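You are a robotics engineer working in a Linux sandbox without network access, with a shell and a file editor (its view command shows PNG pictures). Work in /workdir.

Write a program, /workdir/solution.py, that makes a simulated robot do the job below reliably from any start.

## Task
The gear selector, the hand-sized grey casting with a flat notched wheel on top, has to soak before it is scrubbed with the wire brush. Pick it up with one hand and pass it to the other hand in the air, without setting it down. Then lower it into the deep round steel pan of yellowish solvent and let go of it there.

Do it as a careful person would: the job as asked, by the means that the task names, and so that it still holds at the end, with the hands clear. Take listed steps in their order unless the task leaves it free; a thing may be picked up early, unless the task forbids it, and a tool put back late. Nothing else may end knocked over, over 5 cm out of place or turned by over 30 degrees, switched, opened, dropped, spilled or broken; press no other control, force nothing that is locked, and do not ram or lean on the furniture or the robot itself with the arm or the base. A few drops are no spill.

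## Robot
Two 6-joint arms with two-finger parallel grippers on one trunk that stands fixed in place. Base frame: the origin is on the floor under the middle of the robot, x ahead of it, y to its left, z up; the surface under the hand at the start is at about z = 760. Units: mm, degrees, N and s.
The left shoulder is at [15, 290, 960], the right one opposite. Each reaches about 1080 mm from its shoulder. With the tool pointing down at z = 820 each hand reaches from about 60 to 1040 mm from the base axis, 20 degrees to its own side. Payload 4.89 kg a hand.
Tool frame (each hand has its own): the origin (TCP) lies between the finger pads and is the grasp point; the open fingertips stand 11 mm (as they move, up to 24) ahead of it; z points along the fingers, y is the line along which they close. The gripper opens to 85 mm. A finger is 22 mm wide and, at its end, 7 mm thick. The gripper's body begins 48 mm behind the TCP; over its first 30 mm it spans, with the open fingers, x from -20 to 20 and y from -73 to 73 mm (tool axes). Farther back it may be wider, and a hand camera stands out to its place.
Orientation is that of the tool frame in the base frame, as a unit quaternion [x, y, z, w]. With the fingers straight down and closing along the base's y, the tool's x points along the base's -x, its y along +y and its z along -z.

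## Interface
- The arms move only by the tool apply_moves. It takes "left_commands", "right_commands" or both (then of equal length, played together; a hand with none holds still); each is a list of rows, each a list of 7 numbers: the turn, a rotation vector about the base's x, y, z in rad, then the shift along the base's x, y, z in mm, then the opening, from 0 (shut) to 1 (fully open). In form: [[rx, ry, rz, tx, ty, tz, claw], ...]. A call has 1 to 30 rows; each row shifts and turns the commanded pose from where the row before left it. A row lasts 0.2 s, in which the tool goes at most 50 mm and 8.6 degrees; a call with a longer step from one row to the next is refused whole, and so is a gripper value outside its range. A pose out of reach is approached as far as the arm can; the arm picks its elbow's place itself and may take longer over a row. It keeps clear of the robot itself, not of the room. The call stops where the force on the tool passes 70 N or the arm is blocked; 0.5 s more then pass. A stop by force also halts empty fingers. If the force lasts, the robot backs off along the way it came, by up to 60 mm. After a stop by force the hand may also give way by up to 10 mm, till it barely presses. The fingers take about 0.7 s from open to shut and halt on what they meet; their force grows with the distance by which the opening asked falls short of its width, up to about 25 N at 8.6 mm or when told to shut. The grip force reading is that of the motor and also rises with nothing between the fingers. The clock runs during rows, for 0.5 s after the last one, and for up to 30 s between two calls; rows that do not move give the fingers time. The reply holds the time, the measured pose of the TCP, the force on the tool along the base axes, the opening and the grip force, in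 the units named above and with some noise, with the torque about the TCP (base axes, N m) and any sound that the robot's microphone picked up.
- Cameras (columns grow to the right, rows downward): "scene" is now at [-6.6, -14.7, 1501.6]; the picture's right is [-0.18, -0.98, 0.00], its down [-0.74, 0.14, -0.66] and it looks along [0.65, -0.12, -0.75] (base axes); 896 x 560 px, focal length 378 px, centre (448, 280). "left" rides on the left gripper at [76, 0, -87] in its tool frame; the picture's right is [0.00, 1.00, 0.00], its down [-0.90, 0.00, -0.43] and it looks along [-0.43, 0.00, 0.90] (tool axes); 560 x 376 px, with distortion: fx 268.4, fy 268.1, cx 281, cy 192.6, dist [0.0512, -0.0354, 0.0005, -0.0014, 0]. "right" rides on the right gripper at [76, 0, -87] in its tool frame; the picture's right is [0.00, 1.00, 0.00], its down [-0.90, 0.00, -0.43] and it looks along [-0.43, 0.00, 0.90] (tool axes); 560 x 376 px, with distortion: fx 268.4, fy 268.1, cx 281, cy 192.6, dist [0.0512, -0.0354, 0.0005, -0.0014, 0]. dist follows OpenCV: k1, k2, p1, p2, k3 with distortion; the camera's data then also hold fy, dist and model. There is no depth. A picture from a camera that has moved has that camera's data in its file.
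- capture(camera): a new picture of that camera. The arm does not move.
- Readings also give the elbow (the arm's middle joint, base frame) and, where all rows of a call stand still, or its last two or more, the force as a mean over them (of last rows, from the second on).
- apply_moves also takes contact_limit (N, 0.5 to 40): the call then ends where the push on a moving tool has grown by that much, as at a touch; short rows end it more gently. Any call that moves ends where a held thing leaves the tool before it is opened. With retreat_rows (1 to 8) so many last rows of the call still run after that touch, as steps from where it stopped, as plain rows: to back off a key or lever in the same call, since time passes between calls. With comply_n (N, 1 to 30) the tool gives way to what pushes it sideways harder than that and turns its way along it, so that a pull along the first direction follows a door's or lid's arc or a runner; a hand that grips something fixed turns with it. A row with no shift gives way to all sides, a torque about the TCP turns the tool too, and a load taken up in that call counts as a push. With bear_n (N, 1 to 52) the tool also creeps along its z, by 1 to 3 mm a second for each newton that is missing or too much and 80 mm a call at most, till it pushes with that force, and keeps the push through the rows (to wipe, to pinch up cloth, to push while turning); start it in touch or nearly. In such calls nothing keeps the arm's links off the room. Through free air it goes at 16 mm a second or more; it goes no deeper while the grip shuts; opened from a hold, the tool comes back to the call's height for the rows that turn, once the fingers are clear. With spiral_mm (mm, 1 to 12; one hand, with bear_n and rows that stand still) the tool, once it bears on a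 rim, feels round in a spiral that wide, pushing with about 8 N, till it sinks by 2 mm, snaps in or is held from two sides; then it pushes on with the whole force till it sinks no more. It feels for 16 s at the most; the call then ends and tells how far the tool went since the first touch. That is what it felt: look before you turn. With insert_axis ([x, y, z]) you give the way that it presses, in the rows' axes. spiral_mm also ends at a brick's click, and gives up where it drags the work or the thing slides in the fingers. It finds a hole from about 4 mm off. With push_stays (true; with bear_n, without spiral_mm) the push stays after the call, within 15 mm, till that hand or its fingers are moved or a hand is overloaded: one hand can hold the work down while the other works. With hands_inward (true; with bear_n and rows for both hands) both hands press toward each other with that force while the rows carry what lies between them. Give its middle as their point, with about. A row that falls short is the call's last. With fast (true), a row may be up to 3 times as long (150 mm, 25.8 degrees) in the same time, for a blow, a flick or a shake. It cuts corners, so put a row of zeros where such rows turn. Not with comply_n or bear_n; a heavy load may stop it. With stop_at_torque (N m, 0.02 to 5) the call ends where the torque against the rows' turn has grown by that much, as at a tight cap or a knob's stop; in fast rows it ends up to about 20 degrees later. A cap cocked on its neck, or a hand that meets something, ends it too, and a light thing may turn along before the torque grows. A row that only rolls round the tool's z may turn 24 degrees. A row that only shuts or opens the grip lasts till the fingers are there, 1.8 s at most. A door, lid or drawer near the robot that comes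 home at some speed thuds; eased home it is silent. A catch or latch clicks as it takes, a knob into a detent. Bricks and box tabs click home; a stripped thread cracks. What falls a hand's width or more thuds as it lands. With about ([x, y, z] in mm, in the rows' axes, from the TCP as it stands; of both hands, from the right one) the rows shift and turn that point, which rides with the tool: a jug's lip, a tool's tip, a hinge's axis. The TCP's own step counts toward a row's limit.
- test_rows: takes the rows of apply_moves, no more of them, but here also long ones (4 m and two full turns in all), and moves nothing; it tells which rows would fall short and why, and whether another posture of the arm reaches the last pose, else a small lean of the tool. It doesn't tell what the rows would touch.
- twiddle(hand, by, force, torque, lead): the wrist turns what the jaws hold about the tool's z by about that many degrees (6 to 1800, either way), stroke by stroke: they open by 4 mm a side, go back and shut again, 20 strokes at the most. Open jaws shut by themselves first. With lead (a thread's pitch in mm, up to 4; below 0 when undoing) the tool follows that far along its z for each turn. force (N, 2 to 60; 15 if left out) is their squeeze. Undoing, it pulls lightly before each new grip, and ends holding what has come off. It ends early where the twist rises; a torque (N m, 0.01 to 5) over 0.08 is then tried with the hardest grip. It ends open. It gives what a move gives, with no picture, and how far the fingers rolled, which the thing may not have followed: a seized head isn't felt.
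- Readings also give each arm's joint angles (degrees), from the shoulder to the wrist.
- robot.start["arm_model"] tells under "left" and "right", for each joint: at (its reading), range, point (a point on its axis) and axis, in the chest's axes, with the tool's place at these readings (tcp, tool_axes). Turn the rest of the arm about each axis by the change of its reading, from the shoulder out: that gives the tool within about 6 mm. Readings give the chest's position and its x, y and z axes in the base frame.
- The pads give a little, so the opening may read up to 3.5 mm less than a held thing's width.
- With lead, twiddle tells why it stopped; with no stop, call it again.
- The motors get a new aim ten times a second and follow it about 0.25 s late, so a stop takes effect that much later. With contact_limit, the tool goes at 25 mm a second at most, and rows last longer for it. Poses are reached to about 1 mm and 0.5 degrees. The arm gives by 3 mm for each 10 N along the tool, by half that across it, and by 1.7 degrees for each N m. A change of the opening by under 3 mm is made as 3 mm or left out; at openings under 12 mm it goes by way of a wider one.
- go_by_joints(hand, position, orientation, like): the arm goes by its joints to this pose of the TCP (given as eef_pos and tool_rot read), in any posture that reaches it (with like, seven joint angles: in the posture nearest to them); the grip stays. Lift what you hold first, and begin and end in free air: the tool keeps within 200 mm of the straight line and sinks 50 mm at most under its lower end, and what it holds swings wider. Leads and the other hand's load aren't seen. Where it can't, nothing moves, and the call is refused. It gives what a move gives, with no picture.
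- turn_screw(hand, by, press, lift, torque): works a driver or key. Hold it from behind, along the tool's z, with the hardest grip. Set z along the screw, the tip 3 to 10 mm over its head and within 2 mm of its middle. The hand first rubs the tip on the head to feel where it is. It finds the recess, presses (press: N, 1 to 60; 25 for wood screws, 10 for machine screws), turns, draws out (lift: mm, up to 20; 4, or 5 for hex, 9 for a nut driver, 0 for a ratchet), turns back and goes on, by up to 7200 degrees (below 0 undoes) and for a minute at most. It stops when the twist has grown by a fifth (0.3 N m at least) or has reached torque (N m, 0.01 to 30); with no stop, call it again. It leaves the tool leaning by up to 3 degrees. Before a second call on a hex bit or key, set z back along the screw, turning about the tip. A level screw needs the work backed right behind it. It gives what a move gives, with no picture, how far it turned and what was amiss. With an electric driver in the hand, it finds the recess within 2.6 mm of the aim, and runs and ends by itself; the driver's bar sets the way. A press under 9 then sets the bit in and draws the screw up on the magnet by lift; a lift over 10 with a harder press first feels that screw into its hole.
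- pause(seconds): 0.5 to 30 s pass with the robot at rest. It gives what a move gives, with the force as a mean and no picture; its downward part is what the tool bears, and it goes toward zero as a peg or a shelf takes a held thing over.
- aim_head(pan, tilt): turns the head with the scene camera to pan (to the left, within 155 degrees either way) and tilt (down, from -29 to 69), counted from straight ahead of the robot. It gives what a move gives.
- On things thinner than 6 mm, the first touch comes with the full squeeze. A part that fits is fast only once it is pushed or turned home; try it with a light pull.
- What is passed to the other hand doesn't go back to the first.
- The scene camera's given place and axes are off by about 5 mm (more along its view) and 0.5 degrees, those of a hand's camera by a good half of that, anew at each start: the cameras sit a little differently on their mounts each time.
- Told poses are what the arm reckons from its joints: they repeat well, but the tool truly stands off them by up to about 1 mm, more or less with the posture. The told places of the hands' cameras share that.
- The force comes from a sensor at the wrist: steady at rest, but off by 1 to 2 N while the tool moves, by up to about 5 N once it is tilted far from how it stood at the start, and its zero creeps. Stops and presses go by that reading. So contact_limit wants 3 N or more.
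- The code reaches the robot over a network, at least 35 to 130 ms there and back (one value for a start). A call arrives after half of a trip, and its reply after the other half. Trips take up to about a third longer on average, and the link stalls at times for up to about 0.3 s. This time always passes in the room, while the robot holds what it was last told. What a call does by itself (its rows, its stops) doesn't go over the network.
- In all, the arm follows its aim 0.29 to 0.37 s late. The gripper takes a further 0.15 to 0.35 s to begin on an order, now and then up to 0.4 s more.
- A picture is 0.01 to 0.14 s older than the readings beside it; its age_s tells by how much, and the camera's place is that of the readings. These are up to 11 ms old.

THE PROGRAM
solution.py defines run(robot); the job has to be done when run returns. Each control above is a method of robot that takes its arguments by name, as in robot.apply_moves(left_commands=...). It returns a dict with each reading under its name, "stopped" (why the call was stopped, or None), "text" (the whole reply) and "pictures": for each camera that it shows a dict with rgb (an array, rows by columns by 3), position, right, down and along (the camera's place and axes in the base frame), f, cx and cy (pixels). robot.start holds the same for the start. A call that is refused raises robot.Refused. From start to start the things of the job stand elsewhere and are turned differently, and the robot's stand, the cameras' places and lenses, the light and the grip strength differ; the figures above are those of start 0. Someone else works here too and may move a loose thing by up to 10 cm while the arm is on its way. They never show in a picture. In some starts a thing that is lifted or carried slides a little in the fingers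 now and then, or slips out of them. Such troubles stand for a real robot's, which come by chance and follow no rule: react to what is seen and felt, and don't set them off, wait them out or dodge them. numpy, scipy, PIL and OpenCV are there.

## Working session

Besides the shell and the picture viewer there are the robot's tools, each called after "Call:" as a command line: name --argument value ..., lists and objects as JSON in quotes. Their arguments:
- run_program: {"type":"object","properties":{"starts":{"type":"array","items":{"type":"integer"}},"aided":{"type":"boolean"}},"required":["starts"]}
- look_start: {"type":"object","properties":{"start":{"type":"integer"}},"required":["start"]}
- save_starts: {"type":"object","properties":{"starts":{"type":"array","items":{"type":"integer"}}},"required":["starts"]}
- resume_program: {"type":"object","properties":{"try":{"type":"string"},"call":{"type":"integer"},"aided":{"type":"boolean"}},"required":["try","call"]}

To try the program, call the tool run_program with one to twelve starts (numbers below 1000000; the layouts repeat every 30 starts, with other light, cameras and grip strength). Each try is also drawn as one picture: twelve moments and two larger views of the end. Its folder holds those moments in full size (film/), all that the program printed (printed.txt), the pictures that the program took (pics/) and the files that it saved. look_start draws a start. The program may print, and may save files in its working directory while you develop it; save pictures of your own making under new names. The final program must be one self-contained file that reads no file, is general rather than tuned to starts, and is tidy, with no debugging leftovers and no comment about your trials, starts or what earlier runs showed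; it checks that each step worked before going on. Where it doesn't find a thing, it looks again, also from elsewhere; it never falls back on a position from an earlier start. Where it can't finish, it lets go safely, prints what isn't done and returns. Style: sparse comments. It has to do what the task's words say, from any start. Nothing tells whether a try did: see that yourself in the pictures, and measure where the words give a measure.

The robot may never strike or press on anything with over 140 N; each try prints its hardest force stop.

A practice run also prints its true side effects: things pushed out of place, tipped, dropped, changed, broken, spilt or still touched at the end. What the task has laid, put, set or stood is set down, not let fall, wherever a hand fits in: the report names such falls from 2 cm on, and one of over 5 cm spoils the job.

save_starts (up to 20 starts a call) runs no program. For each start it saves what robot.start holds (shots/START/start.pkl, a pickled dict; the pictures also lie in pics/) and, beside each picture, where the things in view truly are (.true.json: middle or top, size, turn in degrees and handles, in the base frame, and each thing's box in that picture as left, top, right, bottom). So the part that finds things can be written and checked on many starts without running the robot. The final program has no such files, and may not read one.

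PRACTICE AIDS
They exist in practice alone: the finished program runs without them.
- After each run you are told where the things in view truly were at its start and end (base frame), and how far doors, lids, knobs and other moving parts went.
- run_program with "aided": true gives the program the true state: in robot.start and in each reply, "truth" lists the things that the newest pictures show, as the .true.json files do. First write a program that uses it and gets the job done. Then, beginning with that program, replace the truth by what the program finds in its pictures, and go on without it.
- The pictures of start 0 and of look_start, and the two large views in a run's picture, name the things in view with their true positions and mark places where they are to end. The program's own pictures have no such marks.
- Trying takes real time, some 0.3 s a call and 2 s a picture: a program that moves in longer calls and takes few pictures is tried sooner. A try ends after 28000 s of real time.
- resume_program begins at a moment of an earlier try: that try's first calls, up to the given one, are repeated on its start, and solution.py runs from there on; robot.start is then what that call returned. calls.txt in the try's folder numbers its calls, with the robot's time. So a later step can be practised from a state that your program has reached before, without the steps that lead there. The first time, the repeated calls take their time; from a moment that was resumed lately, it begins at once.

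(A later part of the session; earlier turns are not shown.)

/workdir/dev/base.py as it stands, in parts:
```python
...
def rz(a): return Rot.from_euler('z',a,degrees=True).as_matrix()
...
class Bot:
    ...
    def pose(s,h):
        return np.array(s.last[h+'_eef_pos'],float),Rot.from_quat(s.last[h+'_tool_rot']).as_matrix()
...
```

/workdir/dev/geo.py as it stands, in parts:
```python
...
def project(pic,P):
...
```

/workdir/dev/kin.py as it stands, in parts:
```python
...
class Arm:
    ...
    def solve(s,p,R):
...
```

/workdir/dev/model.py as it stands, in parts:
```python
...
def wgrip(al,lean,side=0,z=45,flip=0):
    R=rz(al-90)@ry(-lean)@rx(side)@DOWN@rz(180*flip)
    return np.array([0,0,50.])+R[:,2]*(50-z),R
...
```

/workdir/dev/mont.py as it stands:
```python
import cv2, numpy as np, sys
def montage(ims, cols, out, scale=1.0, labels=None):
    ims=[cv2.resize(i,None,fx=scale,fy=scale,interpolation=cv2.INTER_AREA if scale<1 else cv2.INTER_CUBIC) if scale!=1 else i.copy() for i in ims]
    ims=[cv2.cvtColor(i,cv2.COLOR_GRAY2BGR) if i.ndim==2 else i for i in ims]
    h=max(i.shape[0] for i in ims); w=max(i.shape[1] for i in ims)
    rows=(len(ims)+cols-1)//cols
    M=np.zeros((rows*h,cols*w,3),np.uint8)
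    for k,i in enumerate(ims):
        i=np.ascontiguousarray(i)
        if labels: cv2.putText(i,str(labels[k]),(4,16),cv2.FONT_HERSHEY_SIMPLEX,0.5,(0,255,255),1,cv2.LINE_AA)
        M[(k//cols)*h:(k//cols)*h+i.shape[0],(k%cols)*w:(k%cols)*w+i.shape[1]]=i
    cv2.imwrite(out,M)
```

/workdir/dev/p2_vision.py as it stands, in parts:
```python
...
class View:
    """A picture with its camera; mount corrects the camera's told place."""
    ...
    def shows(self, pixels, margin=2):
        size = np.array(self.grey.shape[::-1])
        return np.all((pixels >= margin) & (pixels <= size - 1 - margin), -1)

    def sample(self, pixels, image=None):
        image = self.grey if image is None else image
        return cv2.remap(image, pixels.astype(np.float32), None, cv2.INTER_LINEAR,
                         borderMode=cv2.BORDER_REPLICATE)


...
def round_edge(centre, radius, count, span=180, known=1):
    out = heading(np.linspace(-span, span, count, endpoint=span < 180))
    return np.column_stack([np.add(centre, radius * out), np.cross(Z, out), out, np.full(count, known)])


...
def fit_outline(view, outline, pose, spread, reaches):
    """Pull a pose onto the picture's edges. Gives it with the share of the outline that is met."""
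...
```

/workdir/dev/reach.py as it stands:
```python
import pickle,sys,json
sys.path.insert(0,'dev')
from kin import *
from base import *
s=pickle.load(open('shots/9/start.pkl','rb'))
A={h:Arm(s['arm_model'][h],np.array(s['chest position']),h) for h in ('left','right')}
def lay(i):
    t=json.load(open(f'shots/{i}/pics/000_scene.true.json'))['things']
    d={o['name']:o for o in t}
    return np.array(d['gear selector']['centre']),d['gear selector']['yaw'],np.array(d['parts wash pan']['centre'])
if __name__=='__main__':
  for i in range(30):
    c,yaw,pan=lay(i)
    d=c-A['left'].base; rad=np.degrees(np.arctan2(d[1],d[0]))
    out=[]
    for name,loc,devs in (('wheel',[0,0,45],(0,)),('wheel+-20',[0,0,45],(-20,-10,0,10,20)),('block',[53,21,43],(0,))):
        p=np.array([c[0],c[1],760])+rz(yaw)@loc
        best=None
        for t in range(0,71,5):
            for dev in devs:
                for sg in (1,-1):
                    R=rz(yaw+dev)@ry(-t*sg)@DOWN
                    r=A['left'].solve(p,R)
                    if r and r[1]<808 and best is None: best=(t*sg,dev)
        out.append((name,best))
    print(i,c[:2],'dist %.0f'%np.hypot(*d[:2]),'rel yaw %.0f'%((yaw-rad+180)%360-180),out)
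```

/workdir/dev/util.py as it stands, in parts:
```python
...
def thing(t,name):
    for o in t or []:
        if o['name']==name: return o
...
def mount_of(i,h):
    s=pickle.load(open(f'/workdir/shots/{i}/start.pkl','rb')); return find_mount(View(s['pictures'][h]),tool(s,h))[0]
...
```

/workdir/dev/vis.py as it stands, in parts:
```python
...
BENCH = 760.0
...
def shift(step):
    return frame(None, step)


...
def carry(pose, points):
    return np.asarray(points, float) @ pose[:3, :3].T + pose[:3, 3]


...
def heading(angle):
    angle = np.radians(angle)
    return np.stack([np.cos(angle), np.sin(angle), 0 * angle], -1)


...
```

View /workdir/view/a.png

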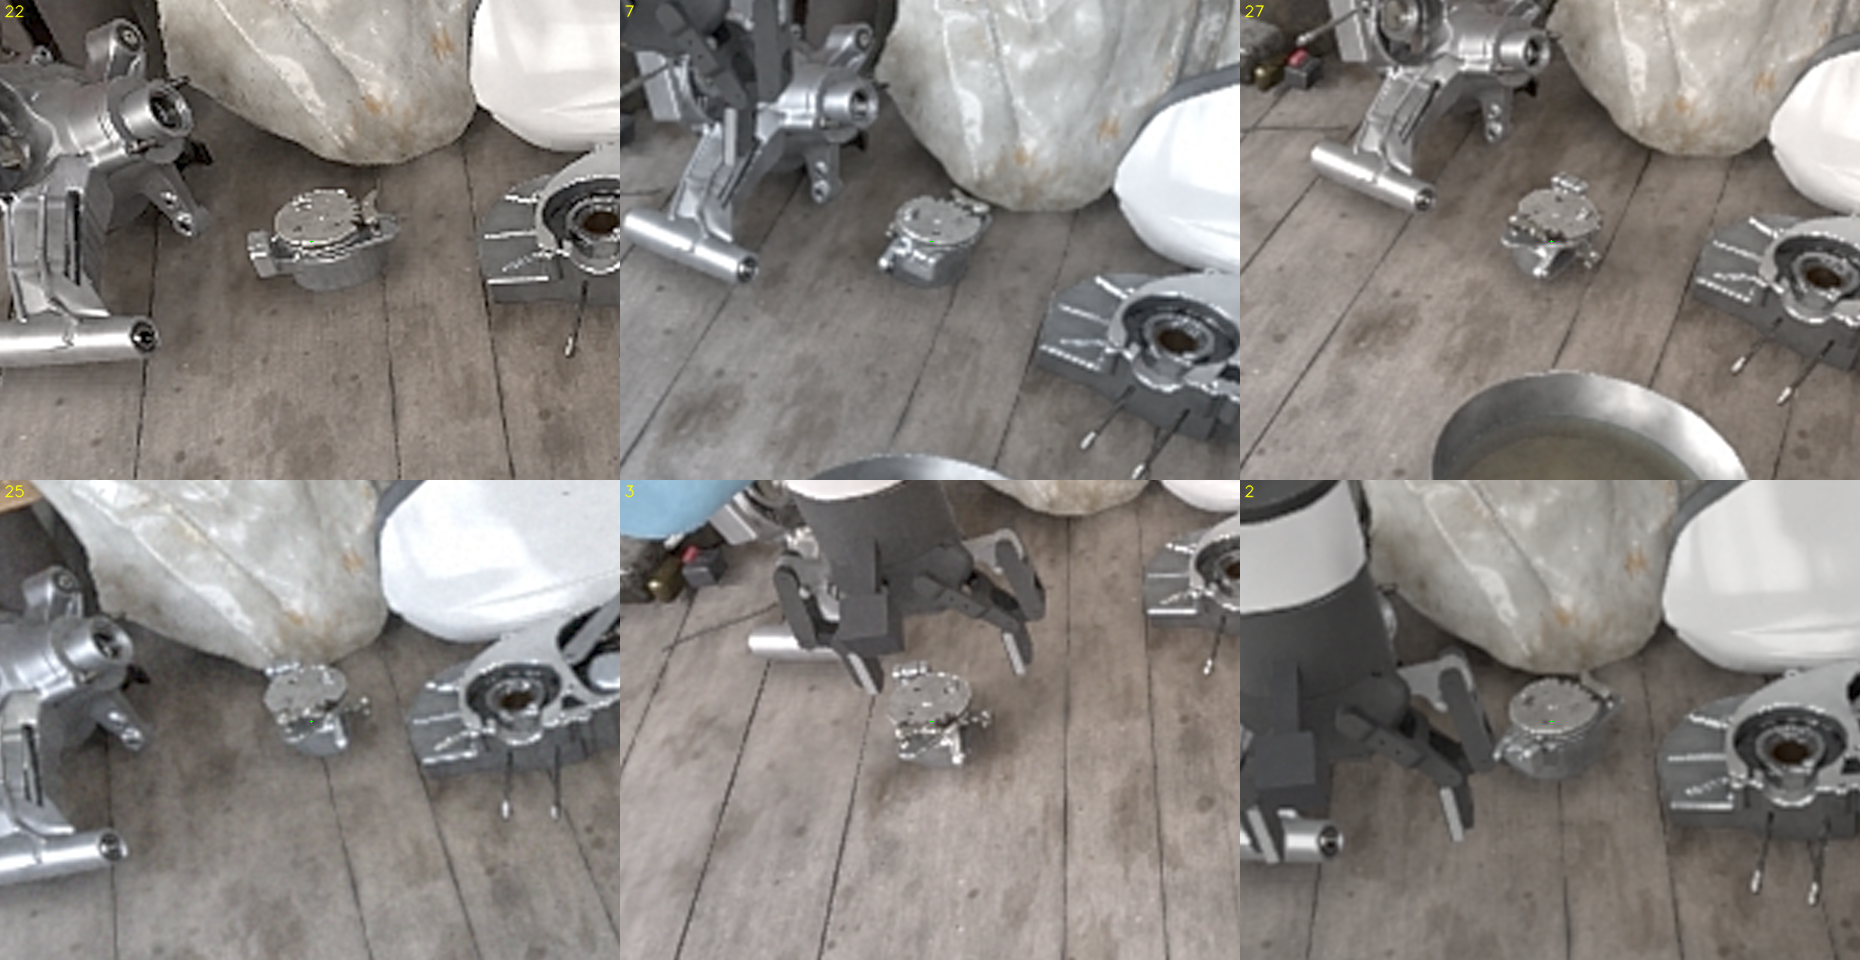

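```bash
cd /workdir; cat > /tmp/t.py <<'E'
import sys;sys.path.insert(0,'dev')
from reach import *
from model import wgrip
for i in (22,18,25,1,13,15,2,7):
    c,yaw,pan=lay(i);o=np.array([c[0],c[1],760])-rz(yaw)@[0.6,2.1,0]
    print(i,c,yaw)
    for al in (60,70,90,100,105,110,115,120):
        row=[]
        for side in (0,-8,8,-14,14):
            best=None
            for l in sorted(range(-60,61,2),key=abs):
                p,R=wgrip(al,l,side,z=48)
                r=A['left'].solve(o+rz(yaw)@p,rz(yaw)@R)
                if r and r[1]<812: best=l;break
            row.append(best)
        print('  ',al,row)
E
python /tmp/t.py
```

```text
22 [1048.  197.  788.] 95.0
   60 [None, None, None, None, None]
   70 [None, None, None, None, None]
   90 [None, None, None, None, None]
   100 [None, -50, None, -30, None]
   105 [None, -38, None, -26, None]
   110 [-52, -34, None, -24, None]
   115 [-42, -30, None, -24, None]
   120 [-38, -28, -52, -22, None]
18 [983. 105. 788.] -73.0
   60 [None, None, None, None, 0]
   70 [None, None, 24, None, 2]
   90 [26, 42, 14, None, 6]
   100 [20, 30, 12, 40, 6]
   105 [18, 26, 12, 34, 8]
   110 [18, 24, 12, 30, 8]
   115 [16, 22, 12, 26, 10]
   120 [16, 20, 12, 24, 10]
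25 [1034.  103.  788.] -5.0
   60 [30, 34, 28, 38, 28]
   70 [30, 32, 30, 32, 30]
   90 [30, 28, 34, 28, 38]
   100 [34, 28, 40, 26, 52]
   105 [36, 30, 46, 26, None]
   110 [38, 30, None, 26, None]
   115 [44, 32, None, 26, None]
   120 [None, 36, None, 28, None]
1 [1029.  120.  788.] 6.0
   60 [26, 28, 26, 30, 26]
   70 [26, 26, 28, 26, 30]
   90 [30, 26, 36, 22, 42]
   100 [34, 26, 46, 22, None]
   105 [38, 28, None, 22, None]
   110 [44, 30, None, 24, None]
   115 [None, 32, None, 24, None]
   120 [None, 38, None, 26, None]
13 [952. 118. 788.] -72.0
   60 [None, None, 0, None, 0]
   70 [22, None, 0, None, 0]
   90 [10, 22, 0, 34, 0]
   100 [8, 16, 0, 24, 0]
   105 [8, 14, 2, 20, 0]
   110 [8, 14, 2, 18, 0]
   115 [8, 12, 2, 16, 0]
   120 [6, 10, 4, 14, 2]
15 [975.  49. 788.] -178.0
   60 [-18, -18, -20, -18, -20]
   70 [-18, -20, -18, -20, -18]
   90 [-20, -24, -16, -30, -14]
   100 [-22, -30, -16, -38, -12]
   105 [-24, -34, -16, -44, -12]
   110 [-26, -40, -18, None, -12]
   115 [-30, -52, -18, None, -12]
   120 [-36, None, -20, None, -12]
2 [974.  55. 788.] 130.0
   60 [-38, -20, None, -10, None]
   70 [-28, -18, -40, -10, -56]
   90 [-20, -16, -26, -14, -30]
   100 [-18, -16, -22, -14, -24]
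   105 [-18, -16, -20, -16, -22]
   110 [-18, -18, -20, -16, -22]
   115 [-18, -18, -18, -18, -20]
   120 [-18, -18, -18, -20, -18]
7 [1021.  193.  788.] 161.0
   60 [-24, -16, -30, -12, -38]
   70 [-20, -16, -26, -14, -30]
   90 [-18, -18, -20, -18, -22]
   100 [-18, -20, -18, -22, -18]
   105 [-18, -20, -18, -22, -18]
   110 [-20, -22, -18, -24, -16]
   115 [-20, -24, -16, -28, -16]
   120 [-20, -26, -16, -30, -14]
```

```bash
cd /workdir; cat > /tmp/t.py <<'E'
import sys;sys.path.insert(0,'dev')
from util import *
from geo import grid
ims=[];lab=[]
def pv(v,c,z,s=0.95):
    xr=(-150,150);yr=(-150,150)
    xs=np.arange(xr[0],xr[1],1/s); ys=np.arange(yr[1],yr[0],-1/s)
    P=np.array([c[0],c[1],z])+xs[None,:,None]*-Y+ys[:,None,None]*X
    im=cv2.remap(np.ascontiguousarray(v.rgb[...,::-1]),v.project(P).astype(np.float32),None,cv2.INTER_CUBIC)
    for r in (120,):
      for a in range(0,360,15): cv2.circle(im,tuple(int(round(q)) for q in (150*s+r*s*np.cos(np.radians(a)),150*s+r*s*np.sin(np.radians(a)))),1,(0,255,0),-1)
    return im
for i in range(30):
    s=pickle.load(open(f'shots/{i}/start.pkl','rb'))
    t=json.load(open(f'shots/{i}/pics/000_scene.true.json'))['things']
    p=thing(t,'parts wash pan')
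    ims.append(pv(View(s['pictures']['scene']),p['centre'],836));lab.append(f"{i} {p['centre'][0]:.0f} {p['centre'][1]:.0f}")
montage(ims,6,'view/a.png',1,lab)
ims=[];lab=[]
for i in range(30):
    s=pickle.load(open(f'shots/{i}/start.pkl','rb'))
    t=json.load(open(f'shots/{i}/pics/000_scene.true.json'))['things']
    p=thing(t,'parts wash pan')
    for h in ('left','right'):
        v=View(s['pictures'][h],mount_of(i,h));u=v.project(p['centre'])
        if v.shows(u,70) and len(ims)<12: ims.append(pv(v,p['centre'],836,1.4));lab.append(f'{i} {h} {(v.pose[:3,3]-p["centre"]).round()}')
montage(ims,4,'view/b.png',1,lab)
E
python /tmp/t.py
```

```text
(no output)
```

View /workdir/view/a.png

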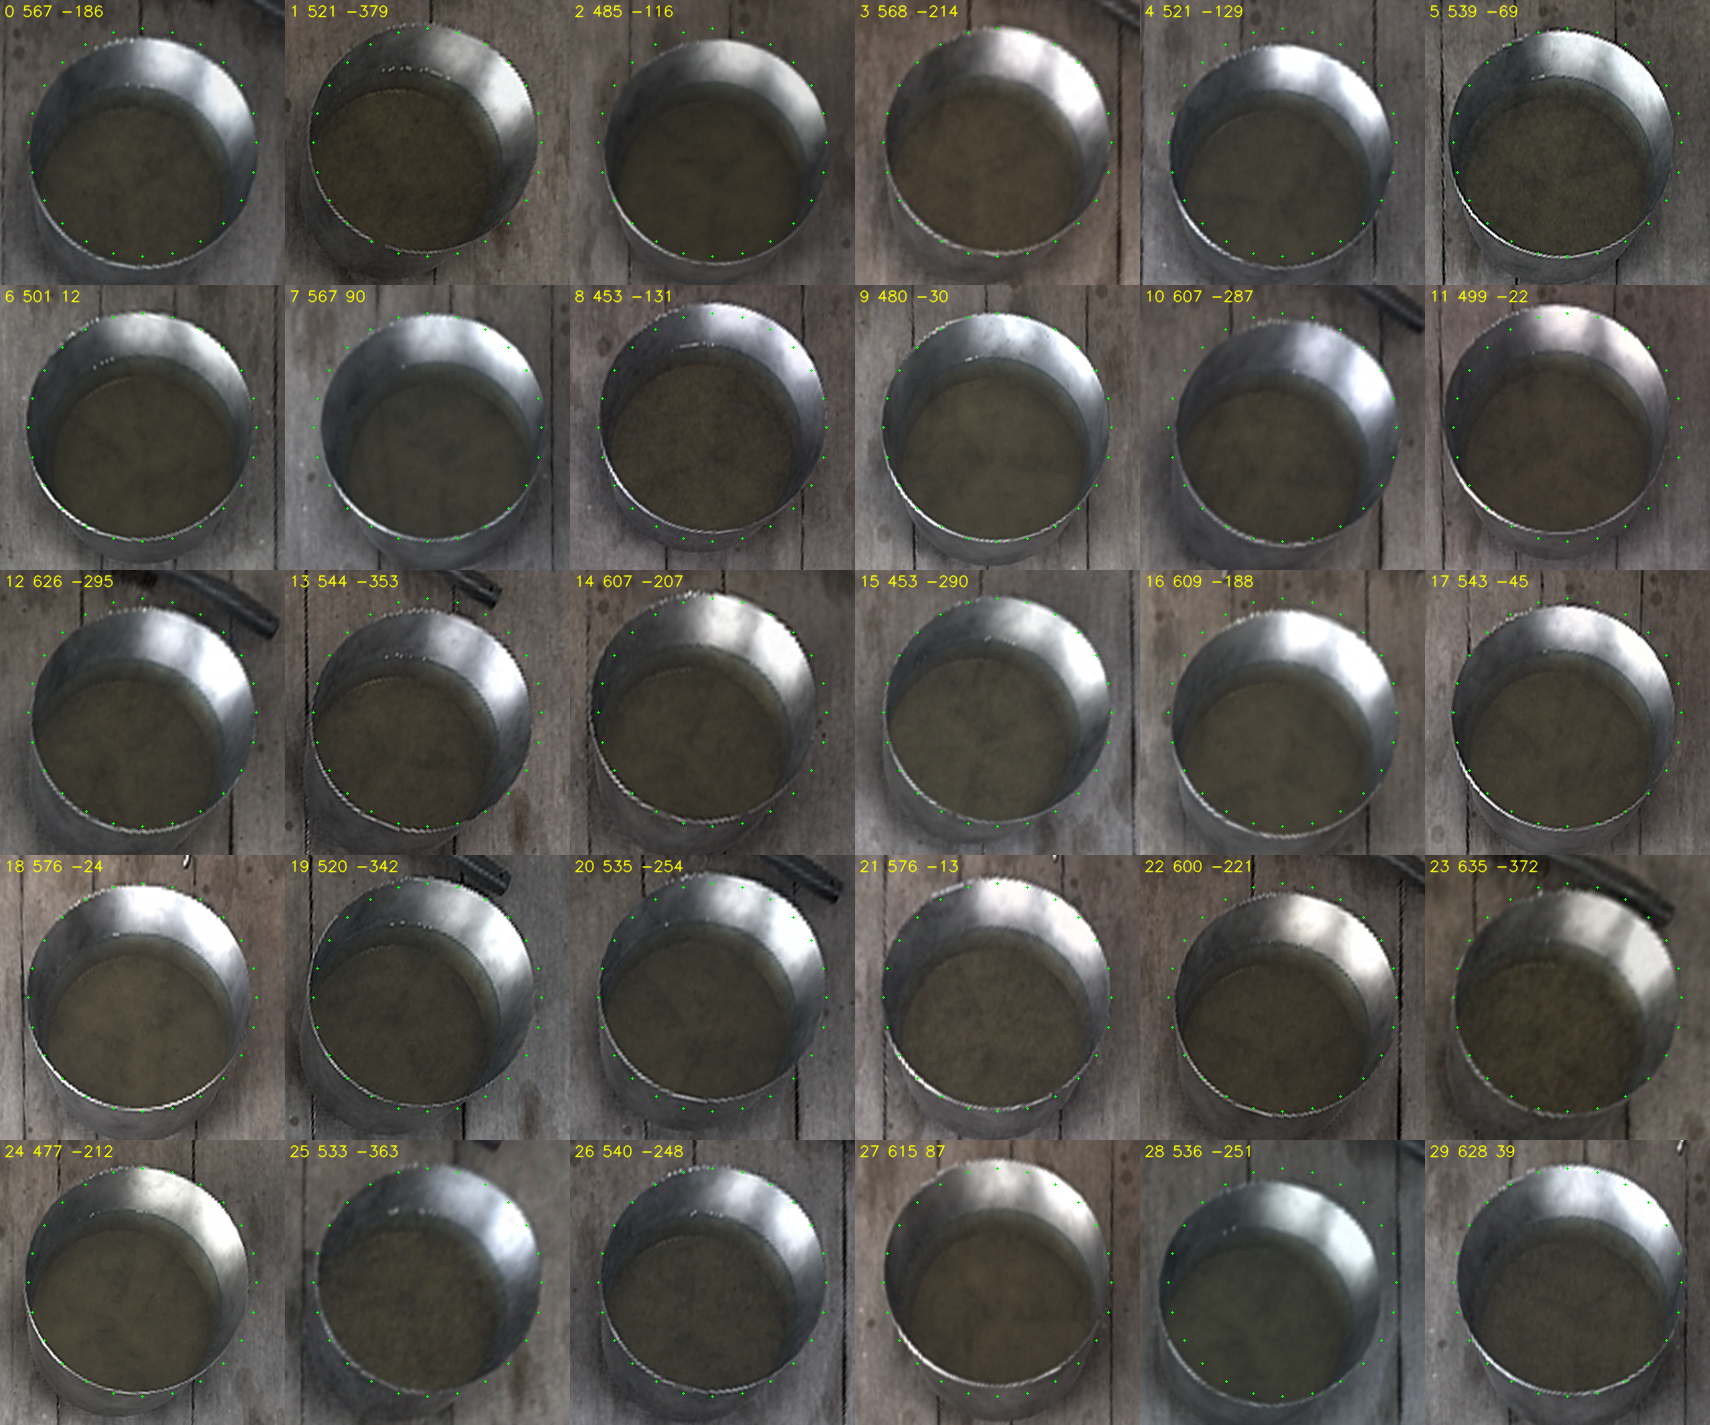

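View /workdir/view/b.png

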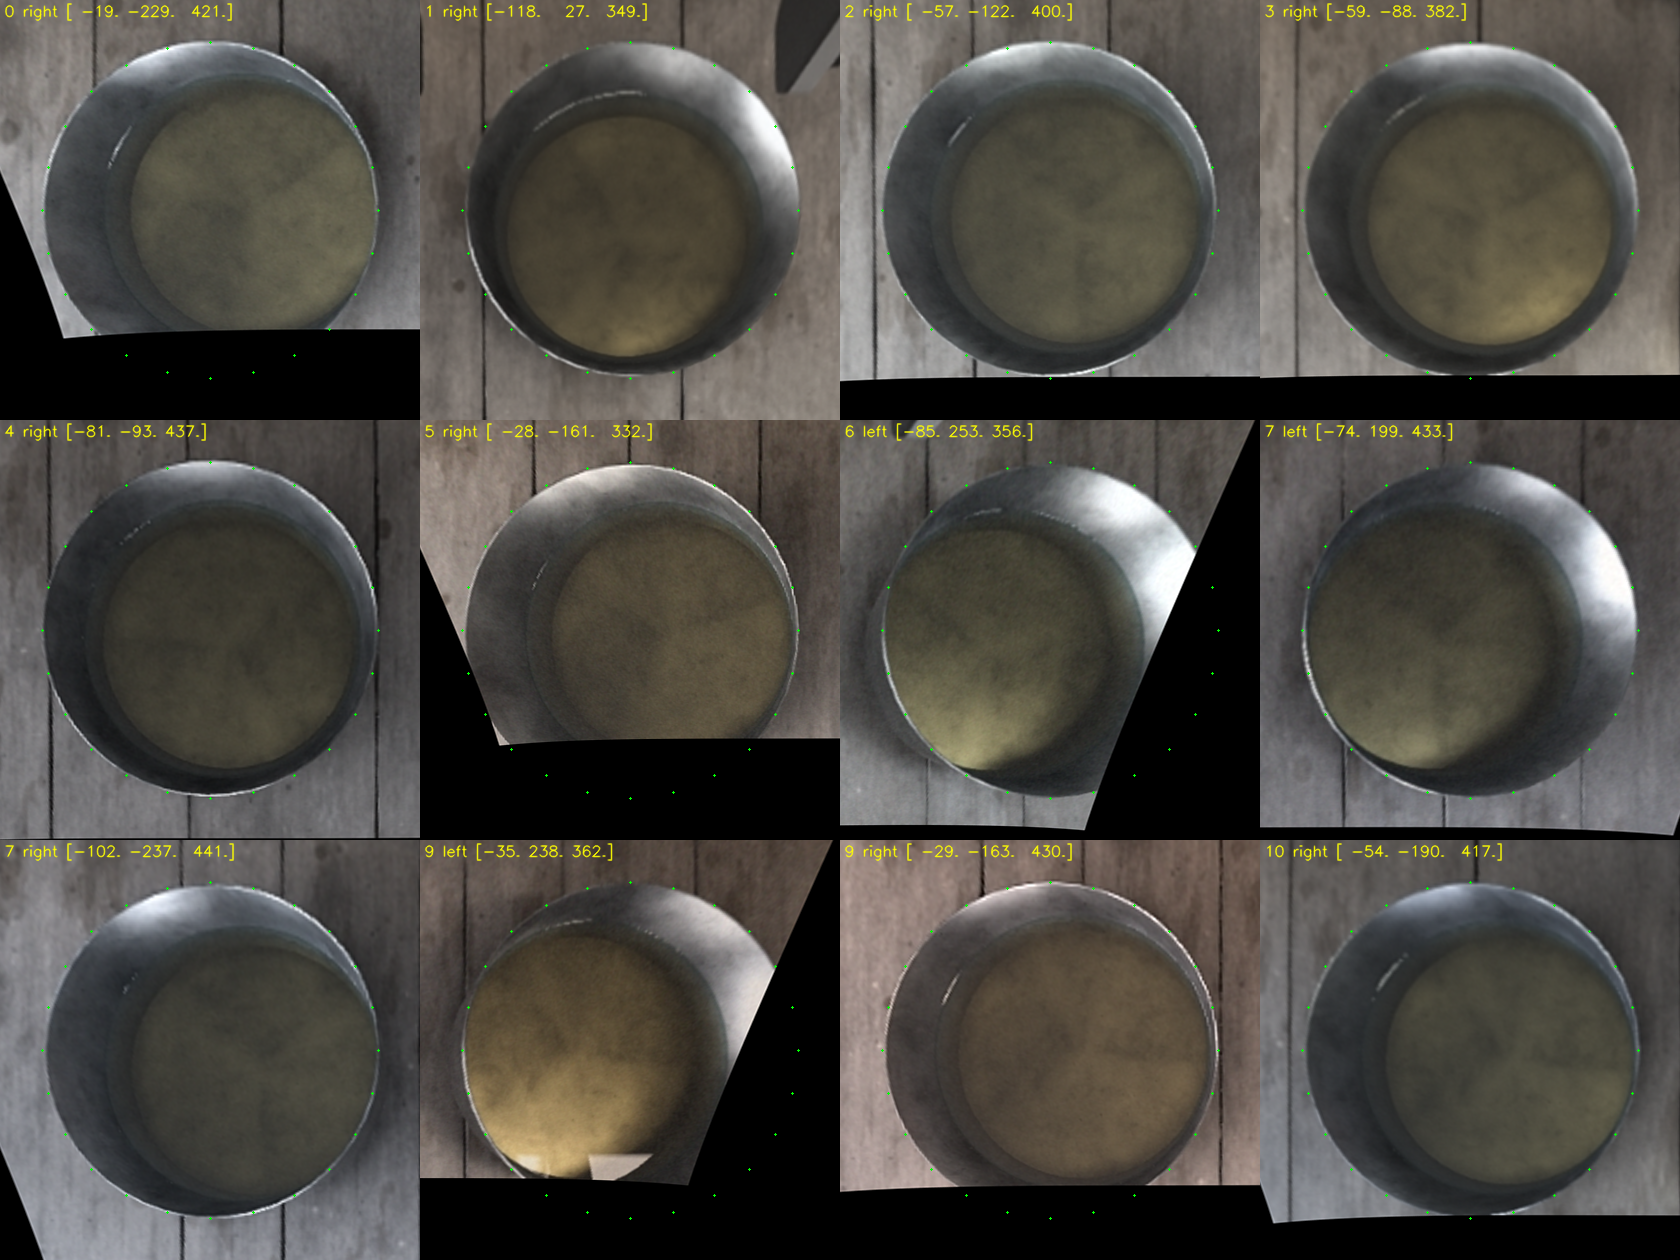

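```bash
cd /workdir; cat >> dev/p2_vision.py <<'E'


# ---------------------------------------------------------------- the pan

PAN_RADIUS = 118.5
PAN_RIM = BENCH + 76
PAN_FLOOR = BENCH + 7
RIM = round_edge((0, 0, 0), PAN_RADIUS, 90, known=0)


def pan_in(view, near, half):
    """The middle of a rim with yellowish liquid inside, within half mm of a place, or None."""
    size = 2.0
    ring = int(PAN_RADIUS / size) + 4
    span = size * np.arange(-int(half / size) - ring, int(half / size) + ring + 1)
    grid = np.stack([*np.meshgrid(near[0] + span, near[1] + span), np.full((len(span),) * 2, PAN_RIM)], -1)
    pixels = view.project(grid)
    flat = cv2.GaussianBlur(np.log(view.sample(pixels)), (0, 0), 0.8)
    slope = (cv2.Sobel(flat, cv2.CV_32F, 1, 0) + 1j * cv2.Sobel(flat, cv2.CV_32F, 0, 1)) * view.shows(pixels)
    edges = slope ** 2 / (abs(slope) ** 2 + 0.02)
    spoke = np.add.outer(1j * np.arange(-ring, ring + 1), np.arange(-ring, ring + 1)) + 1e-6
    band = np.exp(-0.5 * ((abs(spoke) - PAN_RADIUS / size) / 1.2) ** 2)
    pattern = band / band.sum() * (spoke / abs(spoke)) ** 2
    match = sum(cv2.matchTemplate(part(edges).astype(np.float32), part(pattern).astype(np.float32), cv2.TM_CCORR)
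                for part in (np.real, np.imag))
    for _ in range(3):
        row, col = np.unravel_index(np.argmax(match), match.shape)
        score = match[row, col]
        match[max(row - 8, 0):row + 9, max(col - 8, 0):col + 9] = -1
        pose, share = fit_outline(view, RIM, shift(grid[row + ring, col + ring]),
                                  np.array([9, 9, 0.5, 0.1, 0.1, 0.1]), (3, 2))
        yield pose[:3, 3], score, share, yellowness(view, pose[:3, 3])


def yellowness(view, middle):
    """How much yellower it is over the pan's floor than round the pan."""
    def yellow(radii, z):
        points = np.array([[*middle[:2], z] + r * heading(np.arange(0, 360, 10.0)) for r in radii])
        pixels = view.project(points)
        colour = view.sample(pixels, cv2.blur(view.rgb, (5, 5)))[view.shows(pixels)] + 10.0
        return np.log(colour[:, 1] / colour[:, 2]) if len(colour) else np.zeros(1)

    return np.percentile(yellow((20, 45, 70), PAN_FLOOR + 30), 75) - np.median(yellow((150, 170), PAN_RIM))
E
cat dev/p1_geometry.py dev/p2_vision.py > dev/vis.py
cat > /tmp/t.py <<'E'
import sys;sys.path.insert(0,'dev')
from util import *
for i in range(30):
    s=pickle.load(open(f'shots/{i}/start.pkl','rb'))
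    p=thing(json.load(open(f'shots/{i}/pics/000_scene.true.json'))['things'],'parts wash pan')
    for h in ('scene','left','right'):
        v=View(s['pictures'][h],None if h=='scene' else mount_of(i,h));t=time.time()
        if h!='scene' and i%2: continue
        r=list(pan_in(v,(700,0),600))
        print(i,h,v.shows(v.project(carry(shift(np.array(p['centre'])+38*Z),RIM[:,:3]))).mean().round(2),*[f"{(c-p['centre'])[:2].round()} {a:.2f} {b:.2f} {y:.2f} |" for c,a,b,y in r[:2]],round(time.time()-t,1))
E
python /tmp/t.py
```

```text
0 scene 1.0 [-10.  -1.] 0.81 0.98 0.15 | [-57.  19.] 0.46 0.50 0.15 | 0.1
0 left 0.59 [-2.  0.] 0.42 0.46 0.17 | [269. 182.] 0.30 0.38 0.02 | 0.1
0 right 0.76 [ 2. -1.] 0.59 0.70 0.15 | [-12.  -3.] 0.43 0.30 0.14 | 0.1
1 scene 1.0 [5. 5.] 0.71 0.93 0.14 | [-26.  39.] 0.39 0.53 0.14 | 0.1
2 scene 1.0 [-7. -4.] 0.73 0.93 0.14 | [-52.  12.] 0.40 0.42 0.16 | 0.1
2 left 0.47 [1. 2.] 0.31 0.41 0.20 | [-27.  20.] 0.26 0.18 0.23 | 0.1
2 right 0.94 [2. 1.] 0.82 0.92 0.15 | [ 4. 16.] 0.51 0.30 0.15 | 0.1
3 scene 1.0 [ 4. -0.] 0.80 0.95 0.12 | [-45.  23.] 0.41 0.49 0.13 | 0.1
4 scene 1.0 [-12.   2.] 0.69 0.82 0.13 | [-58.  21.] 0.42 0.52 0.14 | 0.1
4 left 0.27 [420. 496.] 0.25 0.41 -0.02 | [434. 417.] 0.25 0.33 0.04 | 0.1
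4 right 1.0 [ 2. -0.] 0.81 0.96 0.16 | [ 4. 14.] 0.42 0.36 0.16 | 0.1
5 scene 1.0 [-0.  7.] 0.78 0.95 0.14 | [-42.  25.] 0.42 0.47 0.15 | 0.1
6 scene 1.0 [3. 3.] 0.78 0.98 0.16 | [-33.  18.] 0.45 0.51 0.16 | 0.1
6 left 0.7 [-1. -0.] 0.50 0.57 0.20 | [-13.  52.] 0.34 0.33 0.23 | 0.1
6 right 0.67 [ 2. -1.] 0.51 0.56 0.16 | [-12.  -1.] 0.41 0.34 0.17 | 0.1
7 scene 1.0 [ 2. -6.] 0.78 0.91 0.13 | [-40.   7.] 0.42 0.49 0.15 | 0.1
8 scene 1.0 [11.  0.] 0.74 0.96 0.14 | [-25.  21.] 0.41 0.43 0.16 | 0.1
8 left 0.44 [1. 3.] 0.30 0.32 0.29 | [-21.  37.] 0.28 0.22 0.32 | 0.1
8 right 0.52 [-1. -1.] 0.43 0.49 0.15 | [426. -48.] 0.36 0.43 -0.05 | 0.1
9 scene 1.0 [1. 2.] 0.80 0.98 0.14 | [-30.  21.] 0.47 0.47 0.15 | 0.1
10 scene 1.0 [-3. -6.] 0.75 0.91 0.13 | [-53.  24.] 0.51 0.54 0.13 | 0.1
10 left 0.57 [-0.  1.] 0.39 0.52 0.18 | [281. 239.] 0.29 0.31 0.02 | 0.1
10 right 0.92 [ 0. -2.] 0.76 0.89 0.14 | [-15.  -1.] 0.41 0.29 0.14 | 0.1
11 scene 1.0 [10. 12.] 0.78 0.95 0.14 | [-35.  23.] 0.42 0.50 0.15 | 0.1
12 scene 1.0 [-5. -1.] 0.74 0.93 0.13 | [-60.  24.] 0.41 0.52 0.12 | 0.1
12 left 0.49 [ 0. -2.] 0.38 0.47 0.16 | [337. 223.] 0.36 0.55 -0.07 | 0.1
12 right 0.86 [1. 0.] 0.70 0.79 0.14 | [-15.  12.] 0.44 0.23 0.14 | 0.1
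13 scene 1.0 [-8.  8.] 0.67 0.70 0.12 | [-53.  41.] 0.38 0.53 0.12 | 0.1
14 scene 1.0 [ 7. 10.] 0.70 0.93 0.13 | [-46.  30.] 0.42 0.53 0.14 | 0.1
14 left 0.59 [3. 1.] 0.45 0.59 0.13 | [-34.  44.] 0.27 0.27 0.16 | 0.1
14 right 1.0 [-1. -2.] 0.69 0.89 0.16 | [-17.   3.] 0.31 0.29 0.16 | 0.1
15 scene 1.0 [ 5. -0.] 0.78 0.98 0.14 | [-33.  29.] 0.42 0.46 0.15 | 0.1
16 scene 1.0 [-10.  -2.] 0.76 0.94 0.11 | [-50.  23.] 0.44 0.58 0.14 | 0.1
16 left 0.67 [ 1. -1.] 0.52 0.65 0.16 | [ 6. 75.] 0.39 0.38 0.16 | 0.1
16 right 1.0 [ 1. -1.] 0.78 0.91 0.14 | [348. -35.] 0.43 0.55 -0.07 | 0.1
17 scene 1.0 [-3.  5.] 0.73 0.92 0.13 | [-48.  20.] 0.38 0.49 0.15 | 0.1
18 scene 1.0 [2. 4.] 0.73 0.89 0.12 | [-37.  22.] 0.41 0.51 0.13 | 0.1
18 left 1.0 [ 2. -0.] 0.80 0.97 0.17 | [-30.  39.] 0.39 0.30 0.21 | 0.1
18 right 1.0 [ 1. -0.] 0.79 0.96 0.14 | [ 292. -322.] 0.40 0.55 0.08 | 0.1
19 scene 1.0 [6. 6.] 0.74 0.97 0.14 | [-40.  34.] 0.39 0.52 0.15 | 0.1
20 scene 1.0 [12.  0.] 0.75 0.95 0.14 | [-37.  21.] 0.43 0.48 0.14 | 0.1
20 left 0.43 [-2. -0.] 0.30 0.31 0.15 | [333. 227.] 0.30 0.38 -0.07 | 0.1
20 right 0.67 [ 1. -1.] 0.54 0.64 0.18 | [-15.   7.] 0.39 0.30 0.19 | 0.1
21 scene 1.0 [4. 2.] 0.76 0.92 0.13 | [-34.  19.] 0.45 0.55 0.14 | 0.1
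22 scene 1.0 [-8. -4.] 0.72 0.76 0.14 | [-56.  21.] 0.40 0.45 0.15 | 0.1
22 left 0.0 [165. 627.] 0.31 0.43 0.02 | [147. 598.] 0.26 0.39 0.01 | 0.1
22 right 1.0 [-0. -0.] 0.78 0.94 0.17 | [ 3. 15.] 0.46 0.39 0.17 | 0.1
23 scene 1.0 [-4.  1.] 0.75 0.95 0.14 | [-56.  38.] 0.41 0.42 0.14 | 0.1
24 scene 1.0 [4. 6.] 0.77 0.98 0.14 | [-23.  37.] 0.45 0.52 0.15 | 0.1
24 left 0.36 [1. 3.] 0.24 0.32 0.18 | [483. 643.] 0.23 0.23 0.01 | 0.1
24 right 0.7 [ 1. -1.] 0.55 0.63 0.15 | [-15.   5.] 0.50 0.32 0.15 | 0.1
25 scene 1.0 [ 5. -2.] 0.77 0.99 0.12 | [-38.  32.] 0.35 0.51 0.14 | 0.1
26 scene 1.0 [ 5. -1.] 0.76 0.95 0.14 | [-43.  22.] 0.43 0.51 0.14 | 0.1
26 left 0.41 [-1.  3.] 0.32 0.37 0.18 | [123.  69.] 0.24 0.23 0.03 | 0.1
26 right 1.0 [-0. -2.] 0.83 0.95 0.17 | [ 4. 12.] 0.49 0.38 0.17 | 0.1
27 scene 1.0 [12.  1.] 0.80 0.95 0.13 | [-40.   4.] 0.42 0.53 0.14 | 0.1
28 scene 1.0 [-9. 12.] 0.72 0.81 0.14 | [-57.  37.] 0.44 0.49 0.15 | 0.1
28 left 0.0 [200. 677.] 0.31 0.43 0.01 | [215. 670.] 0.28 0.39 0.01 | 0.1
28 right 0.77 [ 1. -1.] 0.62 0.64 0.17 | [-13.   2.] 0.45 0.29 0.17 | 0.1
29 scene 1.0 [ 4. -4.] 0.76 0.92 0.11 | [-53.   0.] 0.39 0.40 0.14 | 0.1
```

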